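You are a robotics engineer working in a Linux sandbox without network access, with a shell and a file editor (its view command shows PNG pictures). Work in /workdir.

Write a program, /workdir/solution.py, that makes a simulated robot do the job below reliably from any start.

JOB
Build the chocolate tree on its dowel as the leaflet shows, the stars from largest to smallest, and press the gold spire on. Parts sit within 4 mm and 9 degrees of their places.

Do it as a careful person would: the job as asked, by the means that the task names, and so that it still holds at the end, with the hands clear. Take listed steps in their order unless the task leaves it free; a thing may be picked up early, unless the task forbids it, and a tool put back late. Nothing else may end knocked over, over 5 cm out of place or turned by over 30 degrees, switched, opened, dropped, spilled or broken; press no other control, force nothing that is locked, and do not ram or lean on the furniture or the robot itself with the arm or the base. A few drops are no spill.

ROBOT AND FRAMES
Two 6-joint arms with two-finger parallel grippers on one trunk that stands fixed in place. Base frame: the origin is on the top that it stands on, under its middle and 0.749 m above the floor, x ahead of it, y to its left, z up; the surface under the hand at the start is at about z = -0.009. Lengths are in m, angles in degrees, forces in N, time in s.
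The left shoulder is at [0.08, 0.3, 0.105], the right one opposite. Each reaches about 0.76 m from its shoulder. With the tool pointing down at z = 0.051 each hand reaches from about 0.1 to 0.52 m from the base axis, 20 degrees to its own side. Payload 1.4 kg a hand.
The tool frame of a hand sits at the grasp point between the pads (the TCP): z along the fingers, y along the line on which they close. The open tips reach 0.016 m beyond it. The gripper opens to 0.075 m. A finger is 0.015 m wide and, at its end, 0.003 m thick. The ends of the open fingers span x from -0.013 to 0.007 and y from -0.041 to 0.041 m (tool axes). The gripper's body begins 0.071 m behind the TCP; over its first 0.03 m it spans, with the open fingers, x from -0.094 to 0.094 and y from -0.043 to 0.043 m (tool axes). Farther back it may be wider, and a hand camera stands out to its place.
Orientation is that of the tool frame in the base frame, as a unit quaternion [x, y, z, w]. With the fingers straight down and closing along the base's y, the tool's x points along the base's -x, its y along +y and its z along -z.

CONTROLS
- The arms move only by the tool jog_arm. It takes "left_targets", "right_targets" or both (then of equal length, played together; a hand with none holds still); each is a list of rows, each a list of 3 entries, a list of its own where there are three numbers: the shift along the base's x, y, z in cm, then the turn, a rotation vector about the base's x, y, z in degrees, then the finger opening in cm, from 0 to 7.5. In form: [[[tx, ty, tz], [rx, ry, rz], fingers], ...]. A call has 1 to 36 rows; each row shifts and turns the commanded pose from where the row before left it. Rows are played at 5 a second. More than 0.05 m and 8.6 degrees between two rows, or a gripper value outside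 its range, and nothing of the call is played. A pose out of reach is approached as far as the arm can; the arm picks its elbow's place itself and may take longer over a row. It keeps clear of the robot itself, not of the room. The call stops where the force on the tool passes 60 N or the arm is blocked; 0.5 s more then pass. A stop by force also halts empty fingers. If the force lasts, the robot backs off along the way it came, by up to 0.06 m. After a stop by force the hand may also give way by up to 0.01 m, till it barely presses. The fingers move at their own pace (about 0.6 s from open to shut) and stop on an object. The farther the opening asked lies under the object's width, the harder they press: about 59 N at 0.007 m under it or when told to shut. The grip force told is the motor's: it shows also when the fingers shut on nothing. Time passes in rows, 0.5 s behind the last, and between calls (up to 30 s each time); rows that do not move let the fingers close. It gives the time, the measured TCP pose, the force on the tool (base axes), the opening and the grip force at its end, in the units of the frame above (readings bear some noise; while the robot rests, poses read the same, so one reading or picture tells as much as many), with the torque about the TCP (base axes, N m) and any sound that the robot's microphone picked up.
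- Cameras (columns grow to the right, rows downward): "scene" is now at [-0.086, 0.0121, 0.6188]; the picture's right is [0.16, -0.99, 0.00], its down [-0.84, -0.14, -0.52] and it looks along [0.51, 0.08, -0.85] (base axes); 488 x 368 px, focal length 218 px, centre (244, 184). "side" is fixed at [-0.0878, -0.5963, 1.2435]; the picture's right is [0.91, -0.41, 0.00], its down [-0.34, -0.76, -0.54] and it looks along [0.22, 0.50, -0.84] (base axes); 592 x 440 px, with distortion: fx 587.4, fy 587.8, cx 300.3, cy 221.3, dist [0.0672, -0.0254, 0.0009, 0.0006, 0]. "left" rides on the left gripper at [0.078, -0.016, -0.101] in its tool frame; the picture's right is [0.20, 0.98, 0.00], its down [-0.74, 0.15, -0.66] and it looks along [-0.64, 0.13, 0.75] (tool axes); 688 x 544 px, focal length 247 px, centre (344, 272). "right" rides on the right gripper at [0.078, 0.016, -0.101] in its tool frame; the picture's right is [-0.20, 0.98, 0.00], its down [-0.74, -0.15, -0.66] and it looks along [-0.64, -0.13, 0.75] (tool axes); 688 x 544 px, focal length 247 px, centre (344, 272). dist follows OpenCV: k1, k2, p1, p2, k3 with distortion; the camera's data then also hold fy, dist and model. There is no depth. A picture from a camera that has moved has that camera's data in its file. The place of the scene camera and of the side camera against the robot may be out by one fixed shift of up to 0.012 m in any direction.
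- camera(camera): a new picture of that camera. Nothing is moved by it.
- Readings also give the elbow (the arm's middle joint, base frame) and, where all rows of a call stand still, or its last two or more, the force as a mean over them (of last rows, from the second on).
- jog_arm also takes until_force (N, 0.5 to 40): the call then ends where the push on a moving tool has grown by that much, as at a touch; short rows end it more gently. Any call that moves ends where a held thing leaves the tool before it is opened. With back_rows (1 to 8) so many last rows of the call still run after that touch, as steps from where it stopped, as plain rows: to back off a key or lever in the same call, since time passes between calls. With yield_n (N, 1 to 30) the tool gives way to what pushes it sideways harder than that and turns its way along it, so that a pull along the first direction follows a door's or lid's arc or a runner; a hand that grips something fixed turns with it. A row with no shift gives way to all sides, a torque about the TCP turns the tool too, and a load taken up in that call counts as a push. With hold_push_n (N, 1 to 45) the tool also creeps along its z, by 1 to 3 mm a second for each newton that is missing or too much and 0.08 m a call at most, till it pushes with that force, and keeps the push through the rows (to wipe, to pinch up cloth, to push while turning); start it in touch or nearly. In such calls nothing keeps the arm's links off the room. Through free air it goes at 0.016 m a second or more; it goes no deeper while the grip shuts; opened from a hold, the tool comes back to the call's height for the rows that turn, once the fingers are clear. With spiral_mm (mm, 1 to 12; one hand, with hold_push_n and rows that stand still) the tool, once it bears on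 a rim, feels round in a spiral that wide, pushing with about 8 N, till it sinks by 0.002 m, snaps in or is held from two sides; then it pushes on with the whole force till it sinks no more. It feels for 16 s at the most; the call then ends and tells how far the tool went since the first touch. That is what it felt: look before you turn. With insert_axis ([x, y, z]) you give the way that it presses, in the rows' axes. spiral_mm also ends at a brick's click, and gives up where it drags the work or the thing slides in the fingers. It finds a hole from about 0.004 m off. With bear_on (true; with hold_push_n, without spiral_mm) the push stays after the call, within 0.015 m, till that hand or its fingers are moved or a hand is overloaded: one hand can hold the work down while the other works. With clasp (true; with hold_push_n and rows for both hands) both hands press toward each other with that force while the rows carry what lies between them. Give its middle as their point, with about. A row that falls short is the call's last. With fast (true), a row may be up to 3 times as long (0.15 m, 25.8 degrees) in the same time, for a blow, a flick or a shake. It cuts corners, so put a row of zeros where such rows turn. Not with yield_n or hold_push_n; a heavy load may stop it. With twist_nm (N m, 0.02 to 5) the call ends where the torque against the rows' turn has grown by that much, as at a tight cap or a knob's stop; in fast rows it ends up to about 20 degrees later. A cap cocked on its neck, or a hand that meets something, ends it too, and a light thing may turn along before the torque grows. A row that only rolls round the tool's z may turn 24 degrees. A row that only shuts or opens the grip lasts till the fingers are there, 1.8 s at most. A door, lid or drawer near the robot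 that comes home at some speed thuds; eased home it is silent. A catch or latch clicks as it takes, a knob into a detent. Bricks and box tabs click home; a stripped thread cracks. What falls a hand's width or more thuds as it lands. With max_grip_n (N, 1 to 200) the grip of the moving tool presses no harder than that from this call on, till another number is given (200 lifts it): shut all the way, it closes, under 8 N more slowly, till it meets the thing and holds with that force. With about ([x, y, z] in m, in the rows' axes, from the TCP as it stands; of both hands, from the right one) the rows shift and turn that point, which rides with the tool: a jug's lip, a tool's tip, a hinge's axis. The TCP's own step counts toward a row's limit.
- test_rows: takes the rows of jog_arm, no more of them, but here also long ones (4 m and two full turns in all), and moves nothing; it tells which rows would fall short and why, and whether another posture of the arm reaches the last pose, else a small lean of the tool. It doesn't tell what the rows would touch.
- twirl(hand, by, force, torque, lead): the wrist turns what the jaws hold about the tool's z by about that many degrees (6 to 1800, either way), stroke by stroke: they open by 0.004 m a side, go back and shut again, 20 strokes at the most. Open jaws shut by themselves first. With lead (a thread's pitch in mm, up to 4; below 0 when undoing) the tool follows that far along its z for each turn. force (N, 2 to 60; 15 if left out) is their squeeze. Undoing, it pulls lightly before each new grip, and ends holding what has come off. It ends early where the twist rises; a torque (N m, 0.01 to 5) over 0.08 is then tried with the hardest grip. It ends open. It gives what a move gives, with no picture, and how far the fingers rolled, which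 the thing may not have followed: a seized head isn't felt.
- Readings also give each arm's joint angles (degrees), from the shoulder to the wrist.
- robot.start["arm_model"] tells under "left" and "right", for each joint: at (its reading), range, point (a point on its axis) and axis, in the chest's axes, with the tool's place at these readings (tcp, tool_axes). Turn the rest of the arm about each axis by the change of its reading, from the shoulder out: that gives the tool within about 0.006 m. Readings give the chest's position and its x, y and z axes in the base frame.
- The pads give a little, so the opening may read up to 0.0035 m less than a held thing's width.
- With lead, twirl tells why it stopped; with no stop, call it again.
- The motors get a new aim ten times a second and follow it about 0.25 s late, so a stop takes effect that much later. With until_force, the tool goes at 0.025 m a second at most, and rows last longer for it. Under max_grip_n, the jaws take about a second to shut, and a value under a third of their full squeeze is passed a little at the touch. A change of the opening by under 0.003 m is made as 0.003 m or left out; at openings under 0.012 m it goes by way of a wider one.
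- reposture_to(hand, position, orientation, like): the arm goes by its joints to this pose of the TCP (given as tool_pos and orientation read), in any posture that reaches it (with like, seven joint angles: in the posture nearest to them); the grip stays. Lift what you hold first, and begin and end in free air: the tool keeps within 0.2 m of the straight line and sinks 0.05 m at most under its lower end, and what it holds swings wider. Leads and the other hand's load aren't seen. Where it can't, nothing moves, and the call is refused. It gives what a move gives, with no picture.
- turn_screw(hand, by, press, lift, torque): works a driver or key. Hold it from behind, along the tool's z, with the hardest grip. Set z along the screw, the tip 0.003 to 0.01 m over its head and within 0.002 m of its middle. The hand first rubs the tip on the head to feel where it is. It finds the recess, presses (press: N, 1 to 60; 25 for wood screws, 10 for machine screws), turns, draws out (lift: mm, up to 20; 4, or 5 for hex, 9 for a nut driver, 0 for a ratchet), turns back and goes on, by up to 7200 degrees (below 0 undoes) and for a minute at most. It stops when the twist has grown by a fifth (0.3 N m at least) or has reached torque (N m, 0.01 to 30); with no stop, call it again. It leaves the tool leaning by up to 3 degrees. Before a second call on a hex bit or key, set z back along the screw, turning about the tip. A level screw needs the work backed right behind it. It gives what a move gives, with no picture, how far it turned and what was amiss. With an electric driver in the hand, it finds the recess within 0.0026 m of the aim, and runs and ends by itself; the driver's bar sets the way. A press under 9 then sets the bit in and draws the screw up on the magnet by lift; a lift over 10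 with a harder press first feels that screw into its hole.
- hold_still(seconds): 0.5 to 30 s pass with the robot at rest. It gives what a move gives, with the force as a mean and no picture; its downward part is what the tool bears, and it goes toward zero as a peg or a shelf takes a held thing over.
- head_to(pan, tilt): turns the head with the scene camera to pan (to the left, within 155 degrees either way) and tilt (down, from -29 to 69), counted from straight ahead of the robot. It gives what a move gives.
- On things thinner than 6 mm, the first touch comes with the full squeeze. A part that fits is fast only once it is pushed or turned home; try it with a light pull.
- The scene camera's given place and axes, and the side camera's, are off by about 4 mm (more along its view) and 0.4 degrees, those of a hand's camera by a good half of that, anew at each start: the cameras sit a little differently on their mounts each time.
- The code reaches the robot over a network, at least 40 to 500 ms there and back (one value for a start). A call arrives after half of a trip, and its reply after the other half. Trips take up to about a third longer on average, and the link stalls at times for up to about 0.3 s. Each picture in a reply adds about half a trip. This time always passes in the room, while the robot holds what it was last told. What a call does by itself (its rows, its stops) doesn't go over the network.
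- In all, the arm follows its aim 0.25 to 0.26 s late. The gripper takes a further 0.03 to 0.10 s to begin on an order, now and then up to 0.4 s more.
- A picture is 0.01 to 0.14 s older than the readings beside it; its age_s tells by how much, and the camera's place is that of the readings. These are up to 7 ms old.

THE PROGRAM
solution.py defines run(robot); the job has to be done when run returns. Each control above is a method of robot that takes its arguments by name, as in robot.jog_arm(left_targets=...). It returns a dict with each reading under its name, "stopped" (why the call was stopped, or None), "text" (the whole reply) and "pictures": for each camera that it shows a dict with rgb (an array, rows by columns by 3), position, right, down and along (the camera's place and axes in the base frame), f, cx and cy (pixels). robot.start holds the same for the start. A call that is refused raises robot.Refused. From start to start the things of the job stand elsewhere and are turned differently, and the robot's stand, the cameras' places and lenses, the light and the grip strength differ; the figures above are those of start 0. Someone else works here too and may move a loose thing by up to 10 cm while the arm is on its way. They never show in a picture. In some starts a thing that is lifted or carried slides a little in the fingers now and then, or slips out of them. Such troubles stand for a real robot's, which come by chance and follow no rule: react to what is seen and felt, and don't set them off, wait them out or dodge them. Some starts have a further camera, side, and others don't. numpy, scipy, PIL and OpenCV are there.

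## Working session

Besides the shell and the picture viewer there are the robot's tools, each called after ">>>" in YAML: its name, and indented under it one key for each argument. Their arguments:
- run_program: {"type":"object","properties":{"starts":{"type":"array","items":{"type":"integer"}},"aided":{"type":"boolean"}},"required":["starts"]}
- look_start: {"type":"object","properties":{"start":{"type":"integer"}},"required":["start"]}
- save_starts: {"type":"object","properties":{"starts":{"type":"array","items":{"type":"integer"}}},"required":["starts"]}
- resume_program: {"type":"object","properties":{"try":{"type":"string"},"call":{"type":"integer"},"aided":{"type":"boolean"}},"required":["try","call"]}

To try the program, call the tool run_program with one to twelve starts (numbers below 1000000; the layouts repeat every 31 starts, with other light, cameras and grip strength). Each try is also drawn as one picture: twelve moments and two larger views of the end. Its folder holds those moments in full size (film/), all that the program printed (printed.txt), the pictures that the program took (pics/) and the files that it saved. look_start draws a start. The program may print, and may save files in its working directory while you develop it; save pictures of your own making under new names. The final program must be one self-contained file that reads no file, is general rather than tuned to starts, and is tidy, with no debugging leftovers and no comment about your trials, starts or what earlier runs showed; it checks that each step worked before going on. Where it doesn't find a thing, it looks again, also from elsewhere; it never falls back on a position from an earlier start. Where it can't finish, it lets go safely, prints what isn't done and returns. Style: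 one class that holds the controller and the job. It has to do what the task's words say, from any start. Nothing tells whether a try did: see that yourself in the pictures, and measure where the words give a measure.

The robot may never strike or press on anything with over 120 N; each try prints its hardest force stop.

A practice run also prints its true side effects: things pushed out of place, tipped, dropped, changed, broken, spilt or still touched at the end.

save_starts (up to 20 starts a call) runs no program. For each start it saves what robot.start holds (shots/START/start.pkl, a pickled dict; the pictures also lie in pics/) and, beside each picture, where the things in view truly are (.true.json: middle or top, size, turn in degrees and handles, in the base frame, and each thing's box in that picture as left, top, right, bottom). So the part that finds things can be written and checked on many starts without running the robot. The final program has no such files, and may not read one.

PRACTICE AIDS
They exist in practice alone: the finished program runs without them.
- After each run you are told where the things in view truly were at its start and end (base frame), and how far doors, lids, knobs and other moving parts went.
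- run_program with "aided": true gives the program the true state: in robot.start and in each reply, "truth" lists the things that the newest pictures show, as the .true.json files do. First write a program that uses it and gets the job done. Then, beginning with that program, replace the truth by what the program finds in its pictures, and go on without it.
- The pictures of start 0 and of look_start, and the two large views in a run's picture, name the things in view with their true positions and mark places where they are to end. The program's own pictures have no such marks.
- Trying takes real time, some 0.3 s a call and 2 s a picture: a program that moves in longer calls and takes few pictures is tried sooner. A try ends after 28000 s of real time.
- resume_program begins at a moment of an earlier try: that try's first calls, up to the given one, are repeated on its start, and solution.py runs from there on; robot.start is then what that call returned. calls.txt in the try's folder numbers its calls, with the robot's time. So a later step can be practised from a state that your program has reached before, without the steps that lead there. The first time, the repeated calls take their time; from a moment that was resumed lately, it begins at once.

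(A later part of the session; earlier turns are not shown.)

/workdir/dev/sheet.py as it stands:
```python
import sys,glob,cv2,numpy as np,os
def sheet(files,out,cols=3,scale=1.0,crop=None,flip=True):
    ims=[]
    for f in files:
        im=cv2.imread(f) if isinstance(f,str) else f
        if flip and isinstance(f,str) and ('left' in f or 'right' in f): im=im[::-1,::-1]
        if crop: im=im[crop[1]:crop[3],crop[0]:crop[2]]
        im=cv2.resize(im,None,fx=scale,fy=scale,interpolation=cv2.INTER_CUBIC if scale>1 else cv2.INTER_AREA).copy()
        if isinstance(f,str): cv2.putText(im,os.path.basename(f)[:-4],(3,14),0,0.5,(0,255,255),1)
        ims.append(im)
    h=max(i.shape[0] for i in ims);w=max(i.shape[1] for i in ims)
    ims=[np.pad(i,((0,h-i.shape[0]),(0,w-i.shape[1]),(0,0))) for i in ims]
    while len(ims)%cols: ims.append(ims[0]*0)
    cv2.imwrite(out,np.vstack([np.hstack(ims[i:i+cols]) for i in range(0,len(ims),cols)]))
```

```bash
cd /workdir; ls; ls dev runs; wc -l dev/*.py; cat dev/base.py
```

```text
dev
pics
runs
shots
solution.py
start0
v
dev:
base.py
calib.py
dry.py
ik.py
kin.py
lay.py
lay.txt
rect.py
shape.py
sheet.py
tri.py
vis0.py

runs:
003_start4
004_start8
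005_start8
006_start8
007_start11
007_start25
007_start4
007_start8
   71 dev/base.py
   36 dev/calib.py
    5 dev/dry.py
   24 dev/ik.py
   16 dev/kin.py
   10 dev/lay.py
   19 dev/rect.py
   25 dev/shape.py
   14 dev/sheet.py
   25 dev/tri.py
  129 dev/vis0.py
  374 total
import numpy as np, pickle, cv2
from scipy.spatial.transform import Rotation as Rot
np.set_printoptions(precision=4,suppress=True,linewidth=200)
SIDE={'left':1,'right':-1}
LO=np.array([-148,-88,2,-88,2,-118.]);HI=np.array([173,118,175,88,178,118.])
def ik(side,p,R):
    """side +1 left, -1 right -> joints (deg) or None"""
    W=p-R@np.array([0.044,0,0.1663])
    dx,dy=W[0]-0.06,W[1]-0.3*side
    th=np.arctan2(dy,dx);u=np.array([np.cos(th),np.sin(th),0]);n=np.array([-u[1],u[0],0])
    z=R[:,2];P=np.arctan2(z@u,z[2])%(2*np.pi)
    r=np.hypot(dx,dy)-0.02-0.0741*np.sin(P);h=W[2]-0.105-0.0741*np.cos(P)
    L1,L2=0.264,0.25224
    c=(r*r+h*h-L1*L1-L2*L2)/(2*L1*L2)
    if abs(c)>1: return None
    e=np.arccos(c);j2=np.arctan2(r,h)-np.arctan2(L2*np.sin(e),L1+L2*c)
    j4=e+np.radians(13.76);j5=P-j2-j4
    lat=np.arcsin(np.clip(z@n,-1,1))
    x0=np.cos(P)*u-np.sin(P)*np.array([0,0,1.]); y0=np.cross(z,x0)
    roll=np.arctan2(R[:,0]@y0,R[:,0]@x0)
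    return np.degrees([-side*th,j2,j4,j5,np.pi/2+side*lat,-side*roll])
def att(az,a):
    """az: heading (deg) from the camera towards the tips; a: tilt, + camera low"""
    az,a=np.radians([az,a]);f=np.array([np.cos(az),np.sin(az),0]);k=np.array([0,0,1.])
    z=np.sin(a)*f-np.cos(a)*k;x=-np.cos(a)*f-np.sin(a)*k
    return np.c_[x,np.cross(z,x),z]
def margin(q): return -99 if q is None else min((q-LO).min(),(HI-q).min())
def fk(side,q):
    th=-side*np.radians(q[0]);j2,j4,j5=np.radians(q[1:4]);lat=side*np.radians(q[4]-90);roll=-side*np.radians(q[5])
    u=np.array([np.cos(th),np.sin(th),0]);n=np.array([-u[1],u[0],0]);k=np.array([0,0,1.])
    D=lambda t:np.sin(t)*u+np.cos(t)*k
    P=j2+j4+j5
    W=np.array([0.06,0.3*side,0.105])+0.02*u+0.264*D(j2)+0.25224*D(j2+j4-np.radians(13.76))+0.0741*D(P)
    z=np.cos(lat)*D(P)+np.sin(lat)*n;x0=D(P+np.pi/2);x=np.cos(roll)*x0+np.sin(roll)*np.cross(z,x0)
    R=np.c_[x,np.cross(z,x),z]
    return W+R@np.array([0.044,0,0.1663]),R
class Ex:
    def __init__(s,robot):
        s.r=robot;s.log=[('start',{},robot.start)];s.last=robot.start
        s.cmd={h:s.pose(h) for h in SIDE};s.gap={h:min(7.5,robot.start[h+'_finger_gap']*100) for h in SIDE}
    def pose(s,h):
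        return np.array(s.last[h+'_tool_pos']),Rot.from_quat(s.last[h+'_orientation']).as_matrix()
    def call(s,name,**k):
        r=getattr(s.r,name)(**k);s.log.append((name,k,r))
        if 'left_tool_pos' in r: s.last=r
        return r
    def save(s): pickle.dump(s.log,open('log.pkl','wb'))
    def rows(s,h,poses,gap=None,**k):
        if gap is not None: s.gap[h]=gap
        rows=[];p0,R0=s.cmd[h]
        for p,R in poses:
            rows.append([list((p-p0)*100),list(np.degrees(Rot.from_matrix(R@R0.T).as_rotvec())),s.gap[h]]);p0,R0=p,R
        s.cmd[h]=(p0,R0)
        for i in range(0,len(rows),36):
            r=s.call('jog_arm',**{h+'_targets':rows[i:i+36]},**k)
            if r['stopped']: print('STOPPED',r['stopped'])
        return r
    def line(s,h,p,R,gap=None,step=0.03,rest=1,**k):
        p0,R0=s.cmd[h];p=np.array(p,float);rv=Rot.from_matrix(R@R0.T).as_rotvec()
        n=int(max(1,np.ceil(np.linalg.norm(p-p0)/step),np.ceil(np.degrees(np.linalg.norm(rv))/7)))
        ps=[(p0+(p-p0)*t,Rot.from_rotvec(rv*t).as_matrix()@R0) for t in np.arange(1,n+1)/n]
        return s.rows(h,ps+[ps[-1]]*rest,gap,**k)
    def joint(s,h,p,R,gap=None,**k):
        q0=ik(SIDE[h],*s.cmd[h]);q1=ik(SIDE[h],np.array(p,float),R)
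        assert margin(q1)>0,(p,q1)
        n=int(max(2,np.ceil(np.abs(q1-q0).sum()/6)))
        ps=[fk(SIDE[h],q0+(q1-q0)*t) for t in np.arange(1,n+1)/n]
        return s.rows(h,ps+[ps[-1]],gap,**k)
    def err(s,h,tag=''):
        p,R=s.pose(h);c,C=s.cmd[h]
        print(tag,h,'t %.1f'%s.last['clock'],'p',p,'dp mm',np.round((p-c)*1e3,1),'dR',np.round(np.degrees(Rot.from_matrix(R@C.T).as_rotvec()),1),'F',s.last[h+'_contact_force'],'gap',s.last[h+'_finger_gap'],s.last[h+'_gripper_force'])
```

```bash
cd /workdir; cat dev/vis0.py; cat dev/calib.py; cat dev/lay.txt | head -70
```

```text
import numpy as np,cv2
from scipy.spatial.transform import Rotation as Rot
def rot(v): return cv2.Rodrigues(np.asarray(v,float))[0]
def rz(deg): return rot([0,0,np.radians(deg)])
def T(R=np.eye(3),p=(0,0,0)):
    M=np.eye(4);M[:3,:3]=R;M[:3,3]=p;return M
def inv(M): return T(M[:3,:3].T,-M[:3,:3].T@M[:3,3])
def app(M,P): return P@M[:3,:3].T+M[:3,3]
class Prism:
    def __init__(s,poly,h,hole=0.0045,step=0.002,bevel=0.0):
        s.h=h;s.hole=hole;s.bevel=bevel
        poly=np.array(poly);s.poly=poly
        a=np.arctan2(poly[:,1],poly[:,0]);E=np.roll(poly,-1,0)-poly;L=np.linalg.norm(E,axis=1)
        s.en=np.c_[E[:,1],-E[:,0]]/L[:,None]
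        P=[];D=[]
        for p,e,l in zip(poly,E,L):
            n=max(1,int(round(l/step)))
            for t in (np.arange(n)+.5)/n: P.append(p+e*t);D.append(e/l)
        s.P=np.array(P);s.D=np.array(D);s.N=np.c_[s.D[:,1],-s.D[:,0]]
        Q=np.vstack([p+e*t for p,e in zip(poly,E) for t in np.arange(8)/8]);a=np.arctan2(Q[:,1],Q[:,0]);o=a.argsort()
        s.a,s.r=a[o],np.hypot(*Q[o].T);s.R=s.r.max()
    def hidden(s,P,eye):
        d=eye-P;up=np.where(d[:,2]>1e-4,(s.h-P[:,2])/np.maximum(d[:,2],1e-4),1)
        reach=np.minimum(up,2*s.R/np.hypot(d[:,0],d[:,1]))
        Q=P[:,None]+d[:,None]*(reach[:,None]*np.linspace(.1,1,10))[...,None]
        return (np.hypot(Q[...,0],Q[...,1])<np.interp(np.arctan2(Q[...,1],Q[...,0]),s.a,s.r,period=2*np.pi)-4e-4).any(1)
    def edges(s,eye):
        n=len(s.P);D=np.c_[s.D,np.zeros(n)]
        front=((eye[:2]-s.P)*s.N).sum(1)>0
        top=np.c_[s.P,np.full(n,s.h-s.bevel)];low=np.c_[s.P,np.zeros(n)][front];ok=~s.hidden(low,eye)
        f=((eye[:2]-s.poly)*s.en).sum(1)>0;V=s.poly[f!=np.roll(f,1)]
        k=max(2,int(s.h/0.002));V=np.array([[*v,z] for v in V for z in (np.arange(k)+.5)/k*s.h]).reshape(-1,3);V=V[~s.hidden(V,eye)] if len(V) else V
        P=[top,low[ok],V];Dd=[D,D[front][ok],np.tile([0,0,1.],(len(V),1))];K=[np.where(front,1,0),np.full(ok.sum(),2),np.full(len(V),3)]
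        if s.hole:
            t=np.arange(16)/16*2*np.pi;P.append(np.c_[s.hole*np.cos(t),s.hole*np.sin(t),0*t+s.h]);Dd.append(np.c_[-np.sin(t),np.cos(t),0*t]);K.append(np.full(16,4))
        return np.vstack(P),np.vstack(Dd),np.concatenate(K)
def star(Rt,Ri,w=0.0023,step=0.002):
    return Prism([rz(60*k)[:2,:2]@p for k in range(6) for p in ([Rt,-w],[Rt,w],[Ri*.866,Ri*.5])],0.012,step=step)
def disc(R,h,n=48,**k):
    t=np.arange(n)/n*2*np.pi;return Prism(np.c_[R*np.cos(t),R*np.sin(t)],h,**k)
class View:
    def __init__(s,pic):
        s.rgb=pic['rgb'];s.f=pic['f'];s.c=np.array([pic['cx']-.5,pic['cy']-.5])
        s.pose=T(Rot.from_matrix(np.c_[pic['right'],pic['down'],pic['along']]).as_matrix(),pic['position'])
        s.im=s.rgb.astype('f4');s.free=np.ones(s.rgb.shape[:2],bool);s.cache={}
    def px(s,P): return P[...,:2]/np.maximum(P[...,2:],1e-3)*s.f+s.c
    def blur(s,g):
        if g not in s.cache: s.cache[g]=cv2.GaussianBlur(s.im,(0,0),g)
        return s.cache[g]
    def ok(s,uv):
        h,w=s.free.shape;i=np.round(uv).astype(int);o=(i[...,0]>2)&(i[...,0]<w-3)&(i[...,1]>2)&(i[...,1]<h-3)
        return o&s.free[np.clip(i[...,1],0,h-1),np.clip(i[...,0],0,w-1)]
    def search(s,uv,n,reach,g=0.7):
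        t=np.arange(-reach-1.5,reach+1.51,.5);tg=n[:,::-1]*[1,-1]
        pr=0
        for o in (-1,0,1):
            Q=(uv[:,None]+n[:,None]*t[:,None]+tg[:,None]*o).astype('f4')
            pr=pr+cv2.remap(s.blur(g),Q[...,0],Q[...,1],cv2.INTER_LINEAR,borderMode=cv2.BORDER_REPLICATE)/3
        G=np.linalg.norm(pr[:,2:]-pr[:,:-2],axis=2);t=t[1:-1]
        pk=(G[:,1:-1]>=G[:,2:])&(G[:,1:-1]>G[:,:-2]);sc=np.where(pk,np.sqrt(G[:,1:-1])*np.exp(-.5*(t[1:-1]/(reach*.8))**2),0)
        j=sc.argmax(1)+1;i=np.arange(len(j));a,b,c=G[i,j-1],G[i,j],G[i,j+1]
        d=t[j]+.25*np.clip((a-c)/np.minimum(a-2*b+c,-1e-6),-2,2)
        return d,np.where(sc.max(1)>0,b,0)
def project(v,shape,M):
    P,D,K=shape.edges(inv(M)[:3,3]);P=app(M,P);D=D@M[:3,:3].T
    uv=v.px(P);t=v.px(P+D*1e-4)-uv;t/=np.linalg.norm(t,axis=1)[:,None]+1e-12
    ok=v.ok(uv)&(P[:,2]>0.02)
    return P[ok],uv[ok],(t[:,::-1]*[1,-1])[ok],K[ok]
def fit(v,items,C,pivot=None,reaches=(8,8,5,5,3,3,2,2,1.5,1.5),prior=None):
    """items: (shape, pose in world); C: world->camera; refines C"""
    acc=np.zeros(6)
    for reach in reaches:
        L=[project(v,s,C@M) for s,M in items];P,uv,n,K=[np.concatenate([l[i] for l in L]) for i in range(4)]
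        if len(P)<10: return C,None
        d,g=v.search(uv,n,reach,0.7 if reach<4 else 1.2)
        c=P.mean(0) if pivot is None else pivot
        a=v.f/P[:,2:]*np.c_[n,-(n*P[:,:2]).sum(1)/P[:,2]];J=np.c_[a,np.cross(P-c,a)]
        x=np.zeros(6);w0=np.minimum(g/12,1)**2*np.where(K==2,.3,1)*np.where(K==1,.5,1)
        pr=np.diag(1/np.array(prior or [.02]*3+[.1]*3)**2)
        for sc in (reach*.6,reach*.4,reach*.3):
            r=d-J@x;w=w0/(1+(r/sc)**2)**2/0.5**2
            Hs=J.T@(J*w[:,None])+pr;x=np.linalg.solve(Hs,J.T@(w*d)-pr@acc)
        acc+=x;R=rot(x[3:]);C=T(R,c-R@c+x[:3])@C
    r=d-J@x
    return C,dict(inl=((abs(r)<1)&(g>5)).mean(),rms=np.sqrt((w*r*r).sum()/w.sum()),cov=np.linalg.inv(Hs),uv=uv,n=n,r=r,K=K,w=w,P=P,g=g)
def draw(v,items,C,box=None,z=4):
    L=[project(v,s,C@M) for s,M in items];uv=np.concatenate([l[1] for l in L]);K=np.concatenate([l[3] for l in L])
    if box is None:
        c=(uv.min(0)+uv.max(0))/2;r=(uv.max(0)-uv.min(0)).max()/2+12;box=(c,r)
    c,r=box;z=250/r
    A=np.array([[-z,0,250+z*c[0]],[0,-z,250+z*c[1]]])
    im=cv2.warpAffine(((v.rgb[:,:,::-1]/255.)**.8*255).astype('u1'),A,(500,500),flags=cv2.INTER_CUBIC)
    for p,k in zip(uv@A[:,:2].T+A[:,2],K): cv2.circle(im,tuple(int(x) for x in np.round(p)),1,[(0,255,0),(0,255,255),(255,128,0),(255,0,255),(0,0,255)][k],-1)
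    return im
def loadpic(fn):
    import json
    j=json.load(open(fn+'.json'));j['rgb']=cv2.imread(fn+'.png')[:,:,::-1].copy();return j
STARS=[(0.066,.029),(0.058,.027),(0.05,.025),(0.043,.023),(0.036,.021),(0.029,.019)]
PROFILE=np.array([[14,-7,7,3],[11,-10,7,3.5],[-1.5,-23,7,6],[-20,-36,7,12],[-42,-50,7,20],[-53,-70,7,24],[-58,-95,7,26],[-74,-95,7,26]])*1e-3
def grip_mask(v,mount,gap,grow=5):
    m=np.zeros(v.rgb.shape[:2],'u1');C=inv(mount);H=[]
    for s in(1,-1):
        S=[[(x,s*(gap/2+y),z) for x in(x0,x1) for y in(0,t)] for z,x0,x1,t in PROFILE]
        H+=[S[i]+S[i+1] for i in range(len(S)-1)]
    H.append([(x,y,z) for x in(-.09,.008) for y in(-.05,.05) for z in(-.066,-.13)])
    for h in H: cv2.fillConvexPoly(m,cv2.convexHull(np.round(v.px(app(C,np.array(h)))).astype('i4')),1)
    return cv2.dilate(m,np.ones((2*grow+1,2*grow+1),'u1'))>0
def truth_items(tr,step=0.003):
    o=[]
    for t in tr:
        x,y,_=t['centre'];z=t['foot_top_z'][0];n=t['name']
        if t['tilt']>2: continue
        if 'star' in n: k=int(np.argmin([abs(s[0]*2-t['size'][0]) for s in STARS]));sh=star(STARS[k][0],STARS[k][1]-.0002,step=step)
        elif 'ring' in n: sh=disc(.014,.014,24,step=step)
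        elif 'trunk' in n: sh=disc(.0187,.026,32,step=step)
        else: continue
        o.append((sh,T(rz(t['yaw']),(x,y,z))))
    return o
def coarse(v,items,C,pivot,span=7,step=1.0):
    L=[project(v,s,C@M) for s,M in items];P,uv,n,K=[np.concatenate([l[i] for l in L]) for i in range(4)]
    k=np.where(K<2)[0];k=k[::max(1,len(k)//200)];P,n=P[k],n[k]
    b=v.blur(2.0);gx,gy=cv2.Sobel(b,-1,1,0)/8,cv2.Sobel(b,-1,0,1)/8
    A=[np.sqrt((gx*gx).sum(2)),];xx,xy,yy=[(a*c).sum(2)*v.free for a,c in((gx,gx),(gx,gy),(gy,gy))]
    mag=np.sqrt(xx+yy)+1e-6;sat=np.minimum(mag/6,1)/mag**2;c2,s2=(xx-yy)*sat,2*xy*sat
    nc,ns=n[:,0]**2-n[:,1]**2,2*n[:,0]*n[:,1]
    g=np.arange(-span,span+.1,step);G=np.radians(np.stack(np.meshgrid(g,g,g),-1).reshape(-1,3));Rs=Rot.from_rotvec(G).as_matrix()
    U=v.px(np.einsum('gij,nj->gni',Rs,P-pivot)+pivot).astype('f4')
    sc=(cv2.remap(c2.astype('f4'),U[...,0],U[...,1],1)*nc+cv2.remap(s2.astype('f4'),U[...,0],U[...,1],1)*ns).mean(1)
    i=sc.argmax();return T(Rs[i],pivot-Rs[i]@pivot)@C,sc[i]
import sys;sys.path.insert(0,'dev')
from vis0 import *
from sheet import sheet
import pickle,json,glob
np.set_printoptions(precision=1,suppress=True,linewidth=200)
def alltruth(st):
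    Tt={}
    for f in glob.glob(f'shots/{st%31}/pics/*.true.json'):
        for t in json.load(open(f))['things']: Tt[(t['name'],tuple(t['centre']))]=t
    return list(Tt.values())
def process(run):
    log=pickle.load(open(run+'/log.pkl','rb'));tr=log[0][2]['truth'];items=truth_items(tr);out=[];last=log[0][2];prev={h:None for h in('left','right')};ims=[]
    for i,(name,k,r) in enumerate(log):
        if 'left_tool_pos' in r: last=r
        if name=='jog_arm':
            for h in prev:
                if h+'_targets' in k: prev[h]=k[h+'_targets']
        for h,pic in r.get('pictures',{}).items():
            if h not in prev: continue
            v=View(pic);tool=T(Rot.from_quat(last[h+'_orientation']).as_matrix(),last[h+'_tool_pos']);mount=inv(tool)@v.pose
            v.free=~grip_mask(v,mount,last[h+'_finger_gap']);C=inv(v.pose)
            its=[(s,M) for s,M in items if (C@M)[2,3]>0.03 and np.linalg.norm((C@M)[:3,3])<0.55 and v.pose[2,3]/np.linalg.norm((C@M)[:3,3])>0.25]
            if not its or sum(len(project(v,s,C@M)[0]) for s,M in its)<80: continue
            best=None
            for piv in (np.array([0,0,.06]),np.zeros(3),np.array([0,0,.12])):
                C1,sc=coarse(v,its,C,piv);C1,q=fit(v,its,C1)
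                if q and(best is None or q['inl']>best[1]['inl']): best=C1,q
                if best and best[1]['inl']>.65: break
            if not best: continue
            C1,q=best;tt=inv(C1)@inv(mount);E=inv(tool)@tt
            qq=np.array(last[h+'_joint angles'])[[0,1,3,4,5,6]]
            print(i,h[0],qq,'inl %.2f n %d'%(q['inl'],len(q['r'])),'tool rot',np.degrees(Rot.from_matrix(E[:3,:3]).as_rotvec()),'tool dp',E[:3,3]*1e3,'world dp',(tt-tool)[:3,3]*1e3,'sd',np.degrees(np.sqrt(np.diag(q['cov'])[3:])).max().round(2))
            out.append(dict(i=i,h=h,q=qq,tool=tool,mount=mount,cam=inv(C1),cov=q['cov'],c=q['P'].mean(0),inl=q['inl'],n=len(q['r']),F=last[h+'_contact_force'],Mo=last[h+'_moment'],rows=prev[h]))
    pickle.dump(out,open(run+'/cal.pkl','wb'))
if __name__=='__main__':
    for r in sys.argv[1:]: process(r)
START 0 ['scene', 'right', 'left', 'side'] [9.3, 58.7] [0.3971, 0.2973, 0.1336] [0.3973, -0.2978, 0.1323]
    chocolate star [0.533, -0.142, -0.003] [0.132, 0.117, 0.012] -158.0 0 [-0.009, 0.003]
    chocolate star [0.374, 0.404, -0.003] [0.116, 0.103, 0.012] -86.0 0 [-0.009, 0.003]
    chocolate star [0.21, 0.465, -0.003] [0.1, 0.089, 0.012] 109.0 0 [-0.009, 0.003]
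    chocolate star [0.222, -0.166, -0.003] [0.086, 0.077, 0.012] 36.0 0 [-0.009, 0.003]
    chocolate star [0.087, 0.161, -0.003] [0.072, 0.065, 0.012] -155.0 0 [-0.009, 0.003]
    chocolate star [0.389, -0.344, -0.003] [0.058, 0.052, 0.012] -57.0 0 [-0.009, 0.003]
    e tree leaflet [0.619, 0.388, 0.124] [0.42, 0.193, 0.265] -86.0 0 [-0.009, 0.257]
    hocolate trunk [0.288, -0.029, 0.004] [0.038, 0.038, 0.026] -113.0 0 [-0.009, 0.017]
    gold spire     [0.478, 0.166, 0.005] [0.027, 0.027, 0.068] -25.0 88 [-0.01, 0.019]
    rble tree foot [0.32, 0.118, 0.094] [0.15, 0.15, 0.206] -64.0 0 [-0.009, 0.198]
    chocolate ring [0.215, -0.08, -0.002] [0.028, 0.028, 0.014] 97.0 0 [-0.009, 0.005]
    chocolate ring [0.453, 0.098, -0.002] [0.028, 0.028, 0.014] 10.0 0 [-0.009, 0.005]
    chocolate ring [0.416, -0.136, -0.002] [0.028, 0.028, 0.014] 171.0 0 [-0.009, 0.005]
    chocolate ring [0.372, -0.263, -0.002] [0.028, 0.028, 0.014] 44.0 0 [-0.009, 0.005]
    chocolate ring [0.39, 0.555, -0.002] [0.028, 0.028, 0.014] -32.0 0 [-0.009, 0.005]
START 1 ['scene', 'right', 'left', 'side'] [1.8, 61.5] [0.398, 0.2977, 0.1293] [0.3996, -0.2977, 0.1308]
    chocolate star [0.184, -0.213, -0.002] [0.132, 0.117, 0.012] -170.0 0 [-0.008, 0.004]
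    chocolate star [0.445, 0.235, -0.002] [0.116, 0.103, 0.012] -143.0 0 [-0.008, 0.004]
    chocolate star [0.548, 0.442, -0.002] [0.1, 0.089, 0.012] -107.0 0 [-0.008, 0.004]
    chocolate star [0.235, 0.227, -0.002] [0.086, 0.077, 0.012] -160.0 0 [-0.008, 0.004]
    chocolate star [0.661, 0.231, -0.002] [0.072, 0.065, 0.012] 167.0 0 [-0.008, 0.004]
    chocolate star [0.038, 0.102, -0.002] [0.058, 0.052, 0.012] -180.0 0 [-0.008, 0.004]
    e tree leaflet [0.76, 0.088, 0.125] [0.42, 0.193, 0.265] -134.0 0 [-0.008, 0.258]
    hocolate trunk [0.342, 0.177, 0.005] [0.038, 0.038, 0.026] 67.0 0 [-0.008, 0.018]
    gold spire     [0.09, -0.055, 0.006] [0.027, 0.027, 0.068] 70.0 88 [-0.009, 0.021]
    rble tree foot [0.288, -0.028, 0.095] [0.15, 0.15, 0.206] 142.0 0 [-0.008, 0.199]
    chocolate ring [0.357, 0.417, -0.001] [0.028, 0.028, 0.014] -143.0 0 [-0.008, 0.006]
    chocolate ring [0.469, 0.002, -0.001] [0.028, 0.028, 0.014] 42.0 0 [-0.008, 0.006]
    chocolate ring [0.417, 0.064, -0.001] [0.028, 0.028, 0.014] -44.0 0 [-0.008, 0.006]
    chocolate ring [0.477, -0.174, -0.001] [0.028, 0.028, 0.014] -168.0 0 [-0.008, 0.006]
    chocolate ring [0.612, 0.138, -0.001] [0.028, 0.028, 0.014] 148.0 0 [-0.008, 0.006]
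START 2 ['scene', 'right', 'left', 'side'] [20.6, 47.5] [0.3991, 0.2972, 0.1243] [0.3972, -0.2972, 0.1323]
    chocolate star [0.553, -0.166, 0.001] [0.132, 0.117, 0.012] 32.0 0 [-0.005, 0.007]
    chocolate star [0.395, 0.363, 0.001] [0.116, 0.103, 0.012] 116.0 0 [-0.005, 0.007]
    chocolate star [0.181, 0.477, 0.001] [0.1, 0.089, 0.012] 144.0 0 [-0.005, 0.007]
    chocolate star [0.386, -0.001, 0.001] [0.086, 0.077, 0.012] -86.0 0 [-0.005, 0.007]
    chocolate star [0.445, 0.539, 0.001] [0.072, 0.065, 0.012] -170.0 0 [-0.005, 0.007]
    chocolate star [0.284, -0.276, 0.001] [0.058, 0.052, 0.012] 164.0 0 [-0.005, 0.007]
    e tree leaflet [0.626, 0.412, 0.127] [0.42, 0.193, 0.265] -88.0 0 [-0.005, 0.26]
    hocolate trunk [0.532, 0.109, 0.008] [0.038, 0.038, 0.026] 160.0 0 [-0.005, 0.021]
    gold spire     [0.468, 0.103, 0.008] [0.027, 0.027, 0.068] -83.0 88 [-0.007, 0.023]
    rble tree foot [0.343, 0.17, 0.098] [0.15, 0.15, 0.206] -82.0 0 [-0.005, 0.201]
    chocolate ring [0.166, 0.076, 0.002] [0.028, 0.028, 0.014] -118.0 0 [-0.005, 0.009]
    chocolate ring [0.615, 0.032, 0.002] [0.028, 0.028, 0.014] -136.0 0 [-0.005, 0.009]
    chocolate ring [0.378, -0.114, 0.002] [0.028, 0.028, 0.014] 166.0 0 [-0.005, 0.009]
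    chocolate ring [0.28, 0.034, 0.002] [0.028, 0.028, 0.014] -115.0 0 [-0.005, 0.009]
    chocolate ring [0.202, 0.197, 0.002] [0.028, 0.028, 0.014] -179.0 0 [-0.005, 0.009]
START 3 ['scene', 'right', 'left', 'side'] [-14.5, 54.0] [0.3991, 0.2974, 0.1174] [0.3976, -0.2978, 0.1309]
    chocolate star [0.473, -0.478, -0.003] [0.132, 0.117, 0.012] -101.0 0 [-0.009, 0.003]
    chocolate star [0.254, 0.077, -0.003] [0.116, 0.103, 0.012] 91.0 0 [-0.009, 0.003]
    chocolate star [0.378, 0.094, -0.003] [0.1, 0.089, 0.012] 2.0 0 [-0.009, 0.003]
    chocolate star [0.231, -0.388, -0.003] [0.086, 0.077, 0.012] -122.0 0 [-0.009, 0.003]
    chocolate star [0.405, 0.284, -0.003] [0.072, 0.065, 0.012] 92.0 0 [-0.009, 0.003]
    chocolate star [0.447, -0.293, -0.003] [0.058, 0.052, 0.012] -63.0 0 [-0.009, 0.003]
    e tree leaflet [0.664, 0.119, 0.124] [0.42, 0.193, 0.265] -92.0 0 [-0.009, 0.257]
    hocolate trunk [0.121, -0.177, 0.004] [0.038, 0.038, 0.026] 58.0 0 [-0.009, 0.017]
    gold spire     [0.234, -0.087, 0.005] [0.027, 0.027, 0.068] -127.0 88 [-0.01, 0.02]
    rble tree foot [0.339, -0.125, 0.095] [0.15, 0.15, 0.206] -92.0 0 [-0.009, 0.198]
    chocolate ring [0.218, 0.24, -0.002] [0.028, 0.028, 0.014] 20.0 0 [-0.009, 0.005]
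    chocolate ring [0.488, -0.138, -0.002] [0.028, 0.028, 0.014] 82.0 0 [-0.009, 0.005]
    chocolate ring [0.351, -0.335, -0.002] [0.028, 0.028, 0.014] 93.0 0 [-0.009, 0.005]
    chocolate ring [0.239, -0.239, -0.002] [0.028, 0.028, 0.014] -73.0 0 [-0.009, 0.005]
    chocolate ring [0.591, -0.202, -0.002] [0.028, 0.028, 0.014] 39.0 0 [-0.009, 0.005]
START 4 ['scene', 'right', 'left', 'side'] [-8.5, 59.4] [0.3992, 0.2974, 0.1208] [0.3989, -0.2971, 0.1308]
    chocolate star [0.271, -0.459, 0.002] [0.132, 0.117, 0.012] 85.0 0 [-0.004, 0.008]
    chocolate star [0.216, 0.125, 0.002] [0.116, 0.103, 0.012] -11.0 0 [-0.004, 0.008]
    chocolate star [0.296, 0.314, 0.002] [0.1, 0.089, 0.012] 85.0 0 [-0.004, 0.008]
    chocolate star [0.437, -0.26, 0.002] [0.086, 0.077, 0.012] -32.0 0 [-0.004, 0.008]
    chocolate star [0.403, 0.201, 0.002] [0.072, 0.065, 0.012] -50.0 0 [-0.004, 0.008]
```

View /workdir/start0/pics/000_scene.png

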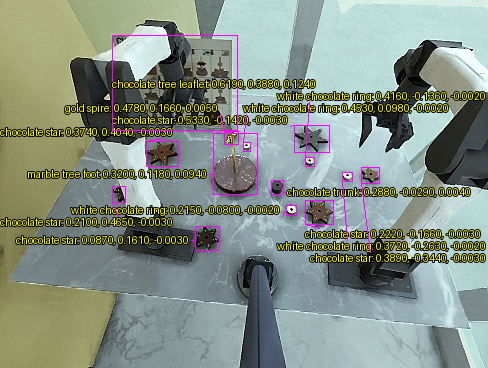

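View /workdir/start0/pics/000_side.png

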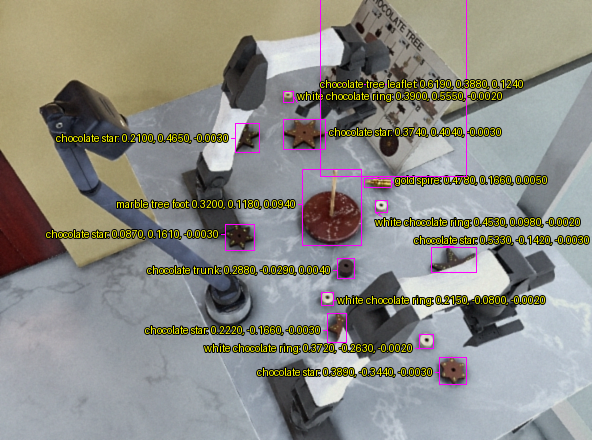

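View /workdir/start0/pics/000_left.png

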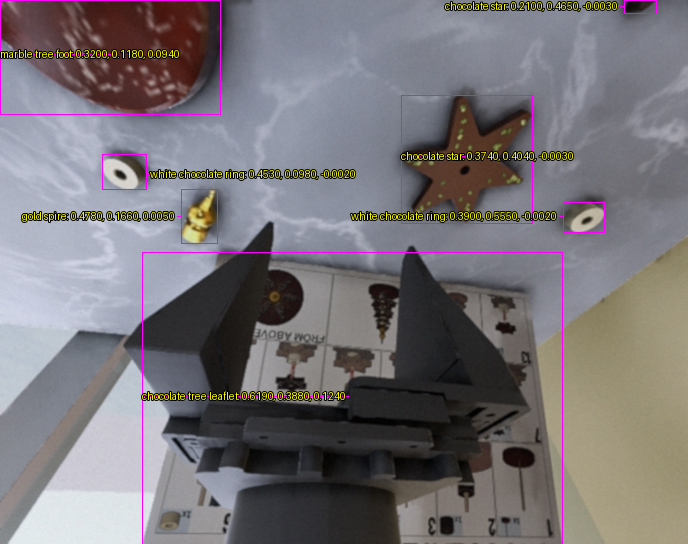

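```bash
cd /workdir; cat solution.py | tail -50; cat dev/sheet.py dev/dry.py; python3 -c "
import pickle,numpy as np
for s in (8,4,11,25):
    c=pickle.load(open(f'runs/007_start{s}/cal.pkl','rb'));print(s,len(c),sum(x['inl']>.8 for x in c if x['h']=='left'),sum(x['inl']>.8 for x in c if x['h']=='right'))
l=pickle.load(open('runs/007_start8/log.pkl','rb'))
print(l[0][2]['arm_model'])
print(l[0][2].keys())
"
```

```text
        assert margin(q1)>0,(p,q1)
        n=int(max(2,np.ceil(np.abs(q1-q0).sum()/6)))
        ps=[fk(SIDE[h],q0+(q1-q0)*t) for t in np.arange(1,n+1)/n]
        return s.rows(h,ps+[ps[-1]],gap,**k)
    def err(s,h,tag=''):
        p,R=s.pose(h);c,C=s.cmd[h]
        print(tag,h,'t %.1f'%s.last['clock'],'p',p,'dp mm',np.round((p-c)*1e3,1),'dR',np.round(np.degrees(Rot.from_matrix(R@C.T).as_rotvec()),1),'F',s.last[h+'_contact_force'],'gap',s.last[h+'_finger_gap'],s.last[h+'_gripper_force'])
def cloud(side,q):
    p,R=fk(side,q)
    L=np.array([[0,.04,.012,.005],[0,-.04,.012,.005],[.078,0,-.105,.022],[.04,0,-.11,.01],[0,.06,-.06,.01],[0,-.06,-.06,.01],[-.09,.06,-.06,.01],[-.09,-.06,-.06,.01],[-.044,0,-.08,.05],[-.044,0,-.14,.04],[-.044,0,-.19,.05],[-.08,0,-.17,.04],[-.02,.04,-.02,.02],[-.02,-.04,-.02,.02]])
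    return L[:,:3]@R.T+p,L[:,3]
def run(robot):
    e=Ex(robot);tr=robot.start['truth'];rng=np.random.default_rng(1)
    foot=np.array([t for t in tr if 'foot' in t['name']][0]['centre']);lf=[t for t in tr if 'leaf' in t['name']][0]
    y=np.radians(lf['yaw']+90);ln=np.array([np.cos(y),np.sin(y),0])
    stars=np.array([t['centre'] for t in tr if 'star' in t['name']])
    def ok(h,q):
        if margin(q)<3: return False
        P,r=cloud(SIDE[h],q)
        if (P[:,2]-r<0.045).any() or P[:,1].max()>0.5 or P[:,0].min()<0.12: return False
        if ((np.hypot(*(P-foot)[:,:2].T)-r<0.05)&(P[:,2]-r<0.23)).any(): return False
        d=P-lf['centre']
        if ((d@ln+r>-0.13)&(abs(d@np.cross([0,0,1],ln))-r<0.24)&(P[:,2]-r<0.3)).any(): return False
        if (P[:,1]*SIDE[h]<-0.15).any(): return False
        if (np.linalg.norm(P-[0.06,0.3*SIDE[h],0.1],axis=1)-r<0.1).any(): return False
        return True
    try:
        for h in ('left','right'):
            e.line(h,(0.33,0.3*SIDE[h],0.2),att(0,25))
        for h in ('left','right'):
            n=0;sd=SIDE[h]
            for it in range(200000):
                q0=ik(sd,*e.cmd[h])
                if n%4==3: q=q0+rng.normal(size=6)*1.5
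                else:
                    p=np.array([rng.uniform(.12,.6),sd*rng.uniform(-.1,.5),rng.uniform(.06,.28)])
                    az=np.degrees(np.arctan2(p[1]-.3*sd,p[0]-.06))+rng.normal()*45
                    q=ik(sd,p,att(az,rng.uniform(0,50)))
                if q is None or not ok(h,q): continue
                p,R=fk(sd,q);d=(stars-p)@R-[.078,0,-.101];al=d@[-.643,0,.754];dn=d@[-.74,0,-.657]
                vis=(al>.05)&(abs(d[:,1])<al*1.1)&(dn<-.15*al)&(dn>-.95*al)&(np.linalg.norm(d,axis=1)<.42)
                if vis.sum()<(2 if it%3000<2500 else 1) or not all(ok(h,q0+(q-q0)*t) for t in np.linspace(.05,1,30)): continue
                e.joint(h,p,R);e.call('camera',camera=h);n+=1
                if n>=44: break
            q0=ik(sd,*e.cmd[h]);p,R=e.cmd[h]
            q=ik(sd,np.array([.3,.4*sd,.3]),att(20*sd,45))
            if all(ok(h,q0+(q-q0)*t) for t in np.linspace(.05,.8,30)): e.joint(h,*fk(sd,q))
            else:
                e.joint(h,p*[1,1,0]+[0,0,.3],att(np.degrees(np.arctan2(p[1]-.3*sd,p[0]-.06)),55));e.joint(h,*fk(sd,q))
    finally: e.save()
import sys,glob,cv2,numpy as np,os
def sheet(files,out,cols=3,scale=1.0,crop=None,flip=True):
    ims=[]
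    for f in files:
        im=cv2.imread(f) if isinstance(f,str) else f
        if flip and isinstance(f,str) and ('left' in f or 'right' in f): im=im[::-1,::-1]
        if crop: im=im[crop[1]:crop[3],crop[0]:crop[2]]
        im=cv2.resize(im,None,fx=scale,fy=scale,interpolation=cv2.INTER_CUBIC if scale>1 else cv2.INTER_AREA).copy()
        if isinstance(f,str): cv2.putText(im,os.path.basename(f)[:-4],(3,14),0,0.5,(0,255,255),1)
        ims.append(im)
    h=max(i.shape[0] for i in ims);w=max(i.shape[1] for i in ims)
    ims=[np.pad(i,((0,h-i.shape[0]),(0,w-i.shape[1]),(0,0))) for i in ims]
    while len(ims)%cols: ims.append(ims[0]*0)
    cv2.imwrite(out,np.vstack([np.hstack(ims[i:i+cols]) for i in range(0,len(ims),cols)]))
import sys,pickle,runpy,numpy as np
class R:
    def __init__(s): s.start=pickle.load(open('/workdir/runs/006_start8/log.pkl','rb'))[0][2]
    def __getattr__(s,n): return lambda **k: s.start
import os;os.chdir('/tmp');runpy.run_path('/workdir/solution.py')['run'](R())
8 90 40 44
4 90 37 34
11 90 35 16
25 90 11 33
{'left': {'at': [0.3, 24.84, 0.0, 72.67, 82.24, 89.72, 0.45], 'range': [[-148.0, 173.0], [-88.0, 118.0], [0.0, 0.0], [2.0, 175.0], [-88.0, 88.0], [2.0, 178.0], [-118.0, 118.0]], 'point': [[0.06, 0.3, -0.0409], [0.08, 0.2999, 0.0], [0.08, 0.2999, 0.0], [0.1909, 0.2993, 0.2396], [0.4417, 0.298, 0.267], [0.4815, 0.2978, 0.1932], [0.4421, 0.2978, 0.1577]], 'axis': [[0.0, 0.0, -1.0], [0.0052, 1.0, 0.0], [0.0, 0.0, 0.0], [0.0052, 1.0, 0.0], [0.0052, 1.0, 0.0], [1.0, -0.0052, 0.0042], [-0.0042, 0.0049, 1.0]], 'slides': [False, False, False, False, False, False, False], 'tcp': [0.3987, 0.2971, 0.0265], 'tool_axes': [[-1.0, -0.0026, -0.0042], [-0.0026, 1.0, -0.0049], [0.0042, -0.0049, -1.0]]}, 'right': {'at': [0.25, 24.86, 0.0, 72.83, 81.92, 89.71,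 0.52], 'range': [[-148.0, 173.0], [-88.0, 118.0], [0.0, 0.0], [2.0, 175.0], [-88.0, 88.0], [2.0, 178.0], [-118.0, 118.0]], 'point': [[0.06, -0.3, -0.0409], [0.08, -0.2999, 0.0], [0.08, -0.2999, 0.0], [0.191, -0.2994, 0.2396], [0.4418, -0.2983, 0.2663], [0.4818, -0.2982, 0.1926], [0.4425, -0.2982, 0.157]], 'axis': [[0.0, 0.0, 1.0], [-0.0044, 1.0, 0.0], [0.0, 0.0, 0.0], [-0.0044, 1.0, 0.0], [-0.0044, 1.0, 0.0], [-1.0, -0.0044, -0.0069], [0.0069, 0.005, -1.0]], 'slides': [False, False, False, False, False, False, False], 'tcp': [0.3995, -0.2973, 0.0257], 'tool_axes': [[-1.0, 0.0047, -0.0069], [0.0046, 1.0, 0.005], [0.0069, 0.005, -1.0]]}}
dict_keys(['stopped', 'text', 'clock', 'left_tool_pos', 'left_orientation', 'left_contact_force', 'left_moment', 'left_finger_gap', 'left_gripper_force', 'left_joint angles', 'left_elbow', 'right_tool_pos', 'right_orientation', 'right_contact_force', 'right_moment', 'right_finger_gap', 'right_gripper_force', 'right_joint angles', 'right_elbow', 'chest position', 'chest axes', 'head pan, tilt', 'truth', 'pictures', 'arm_model'])
```

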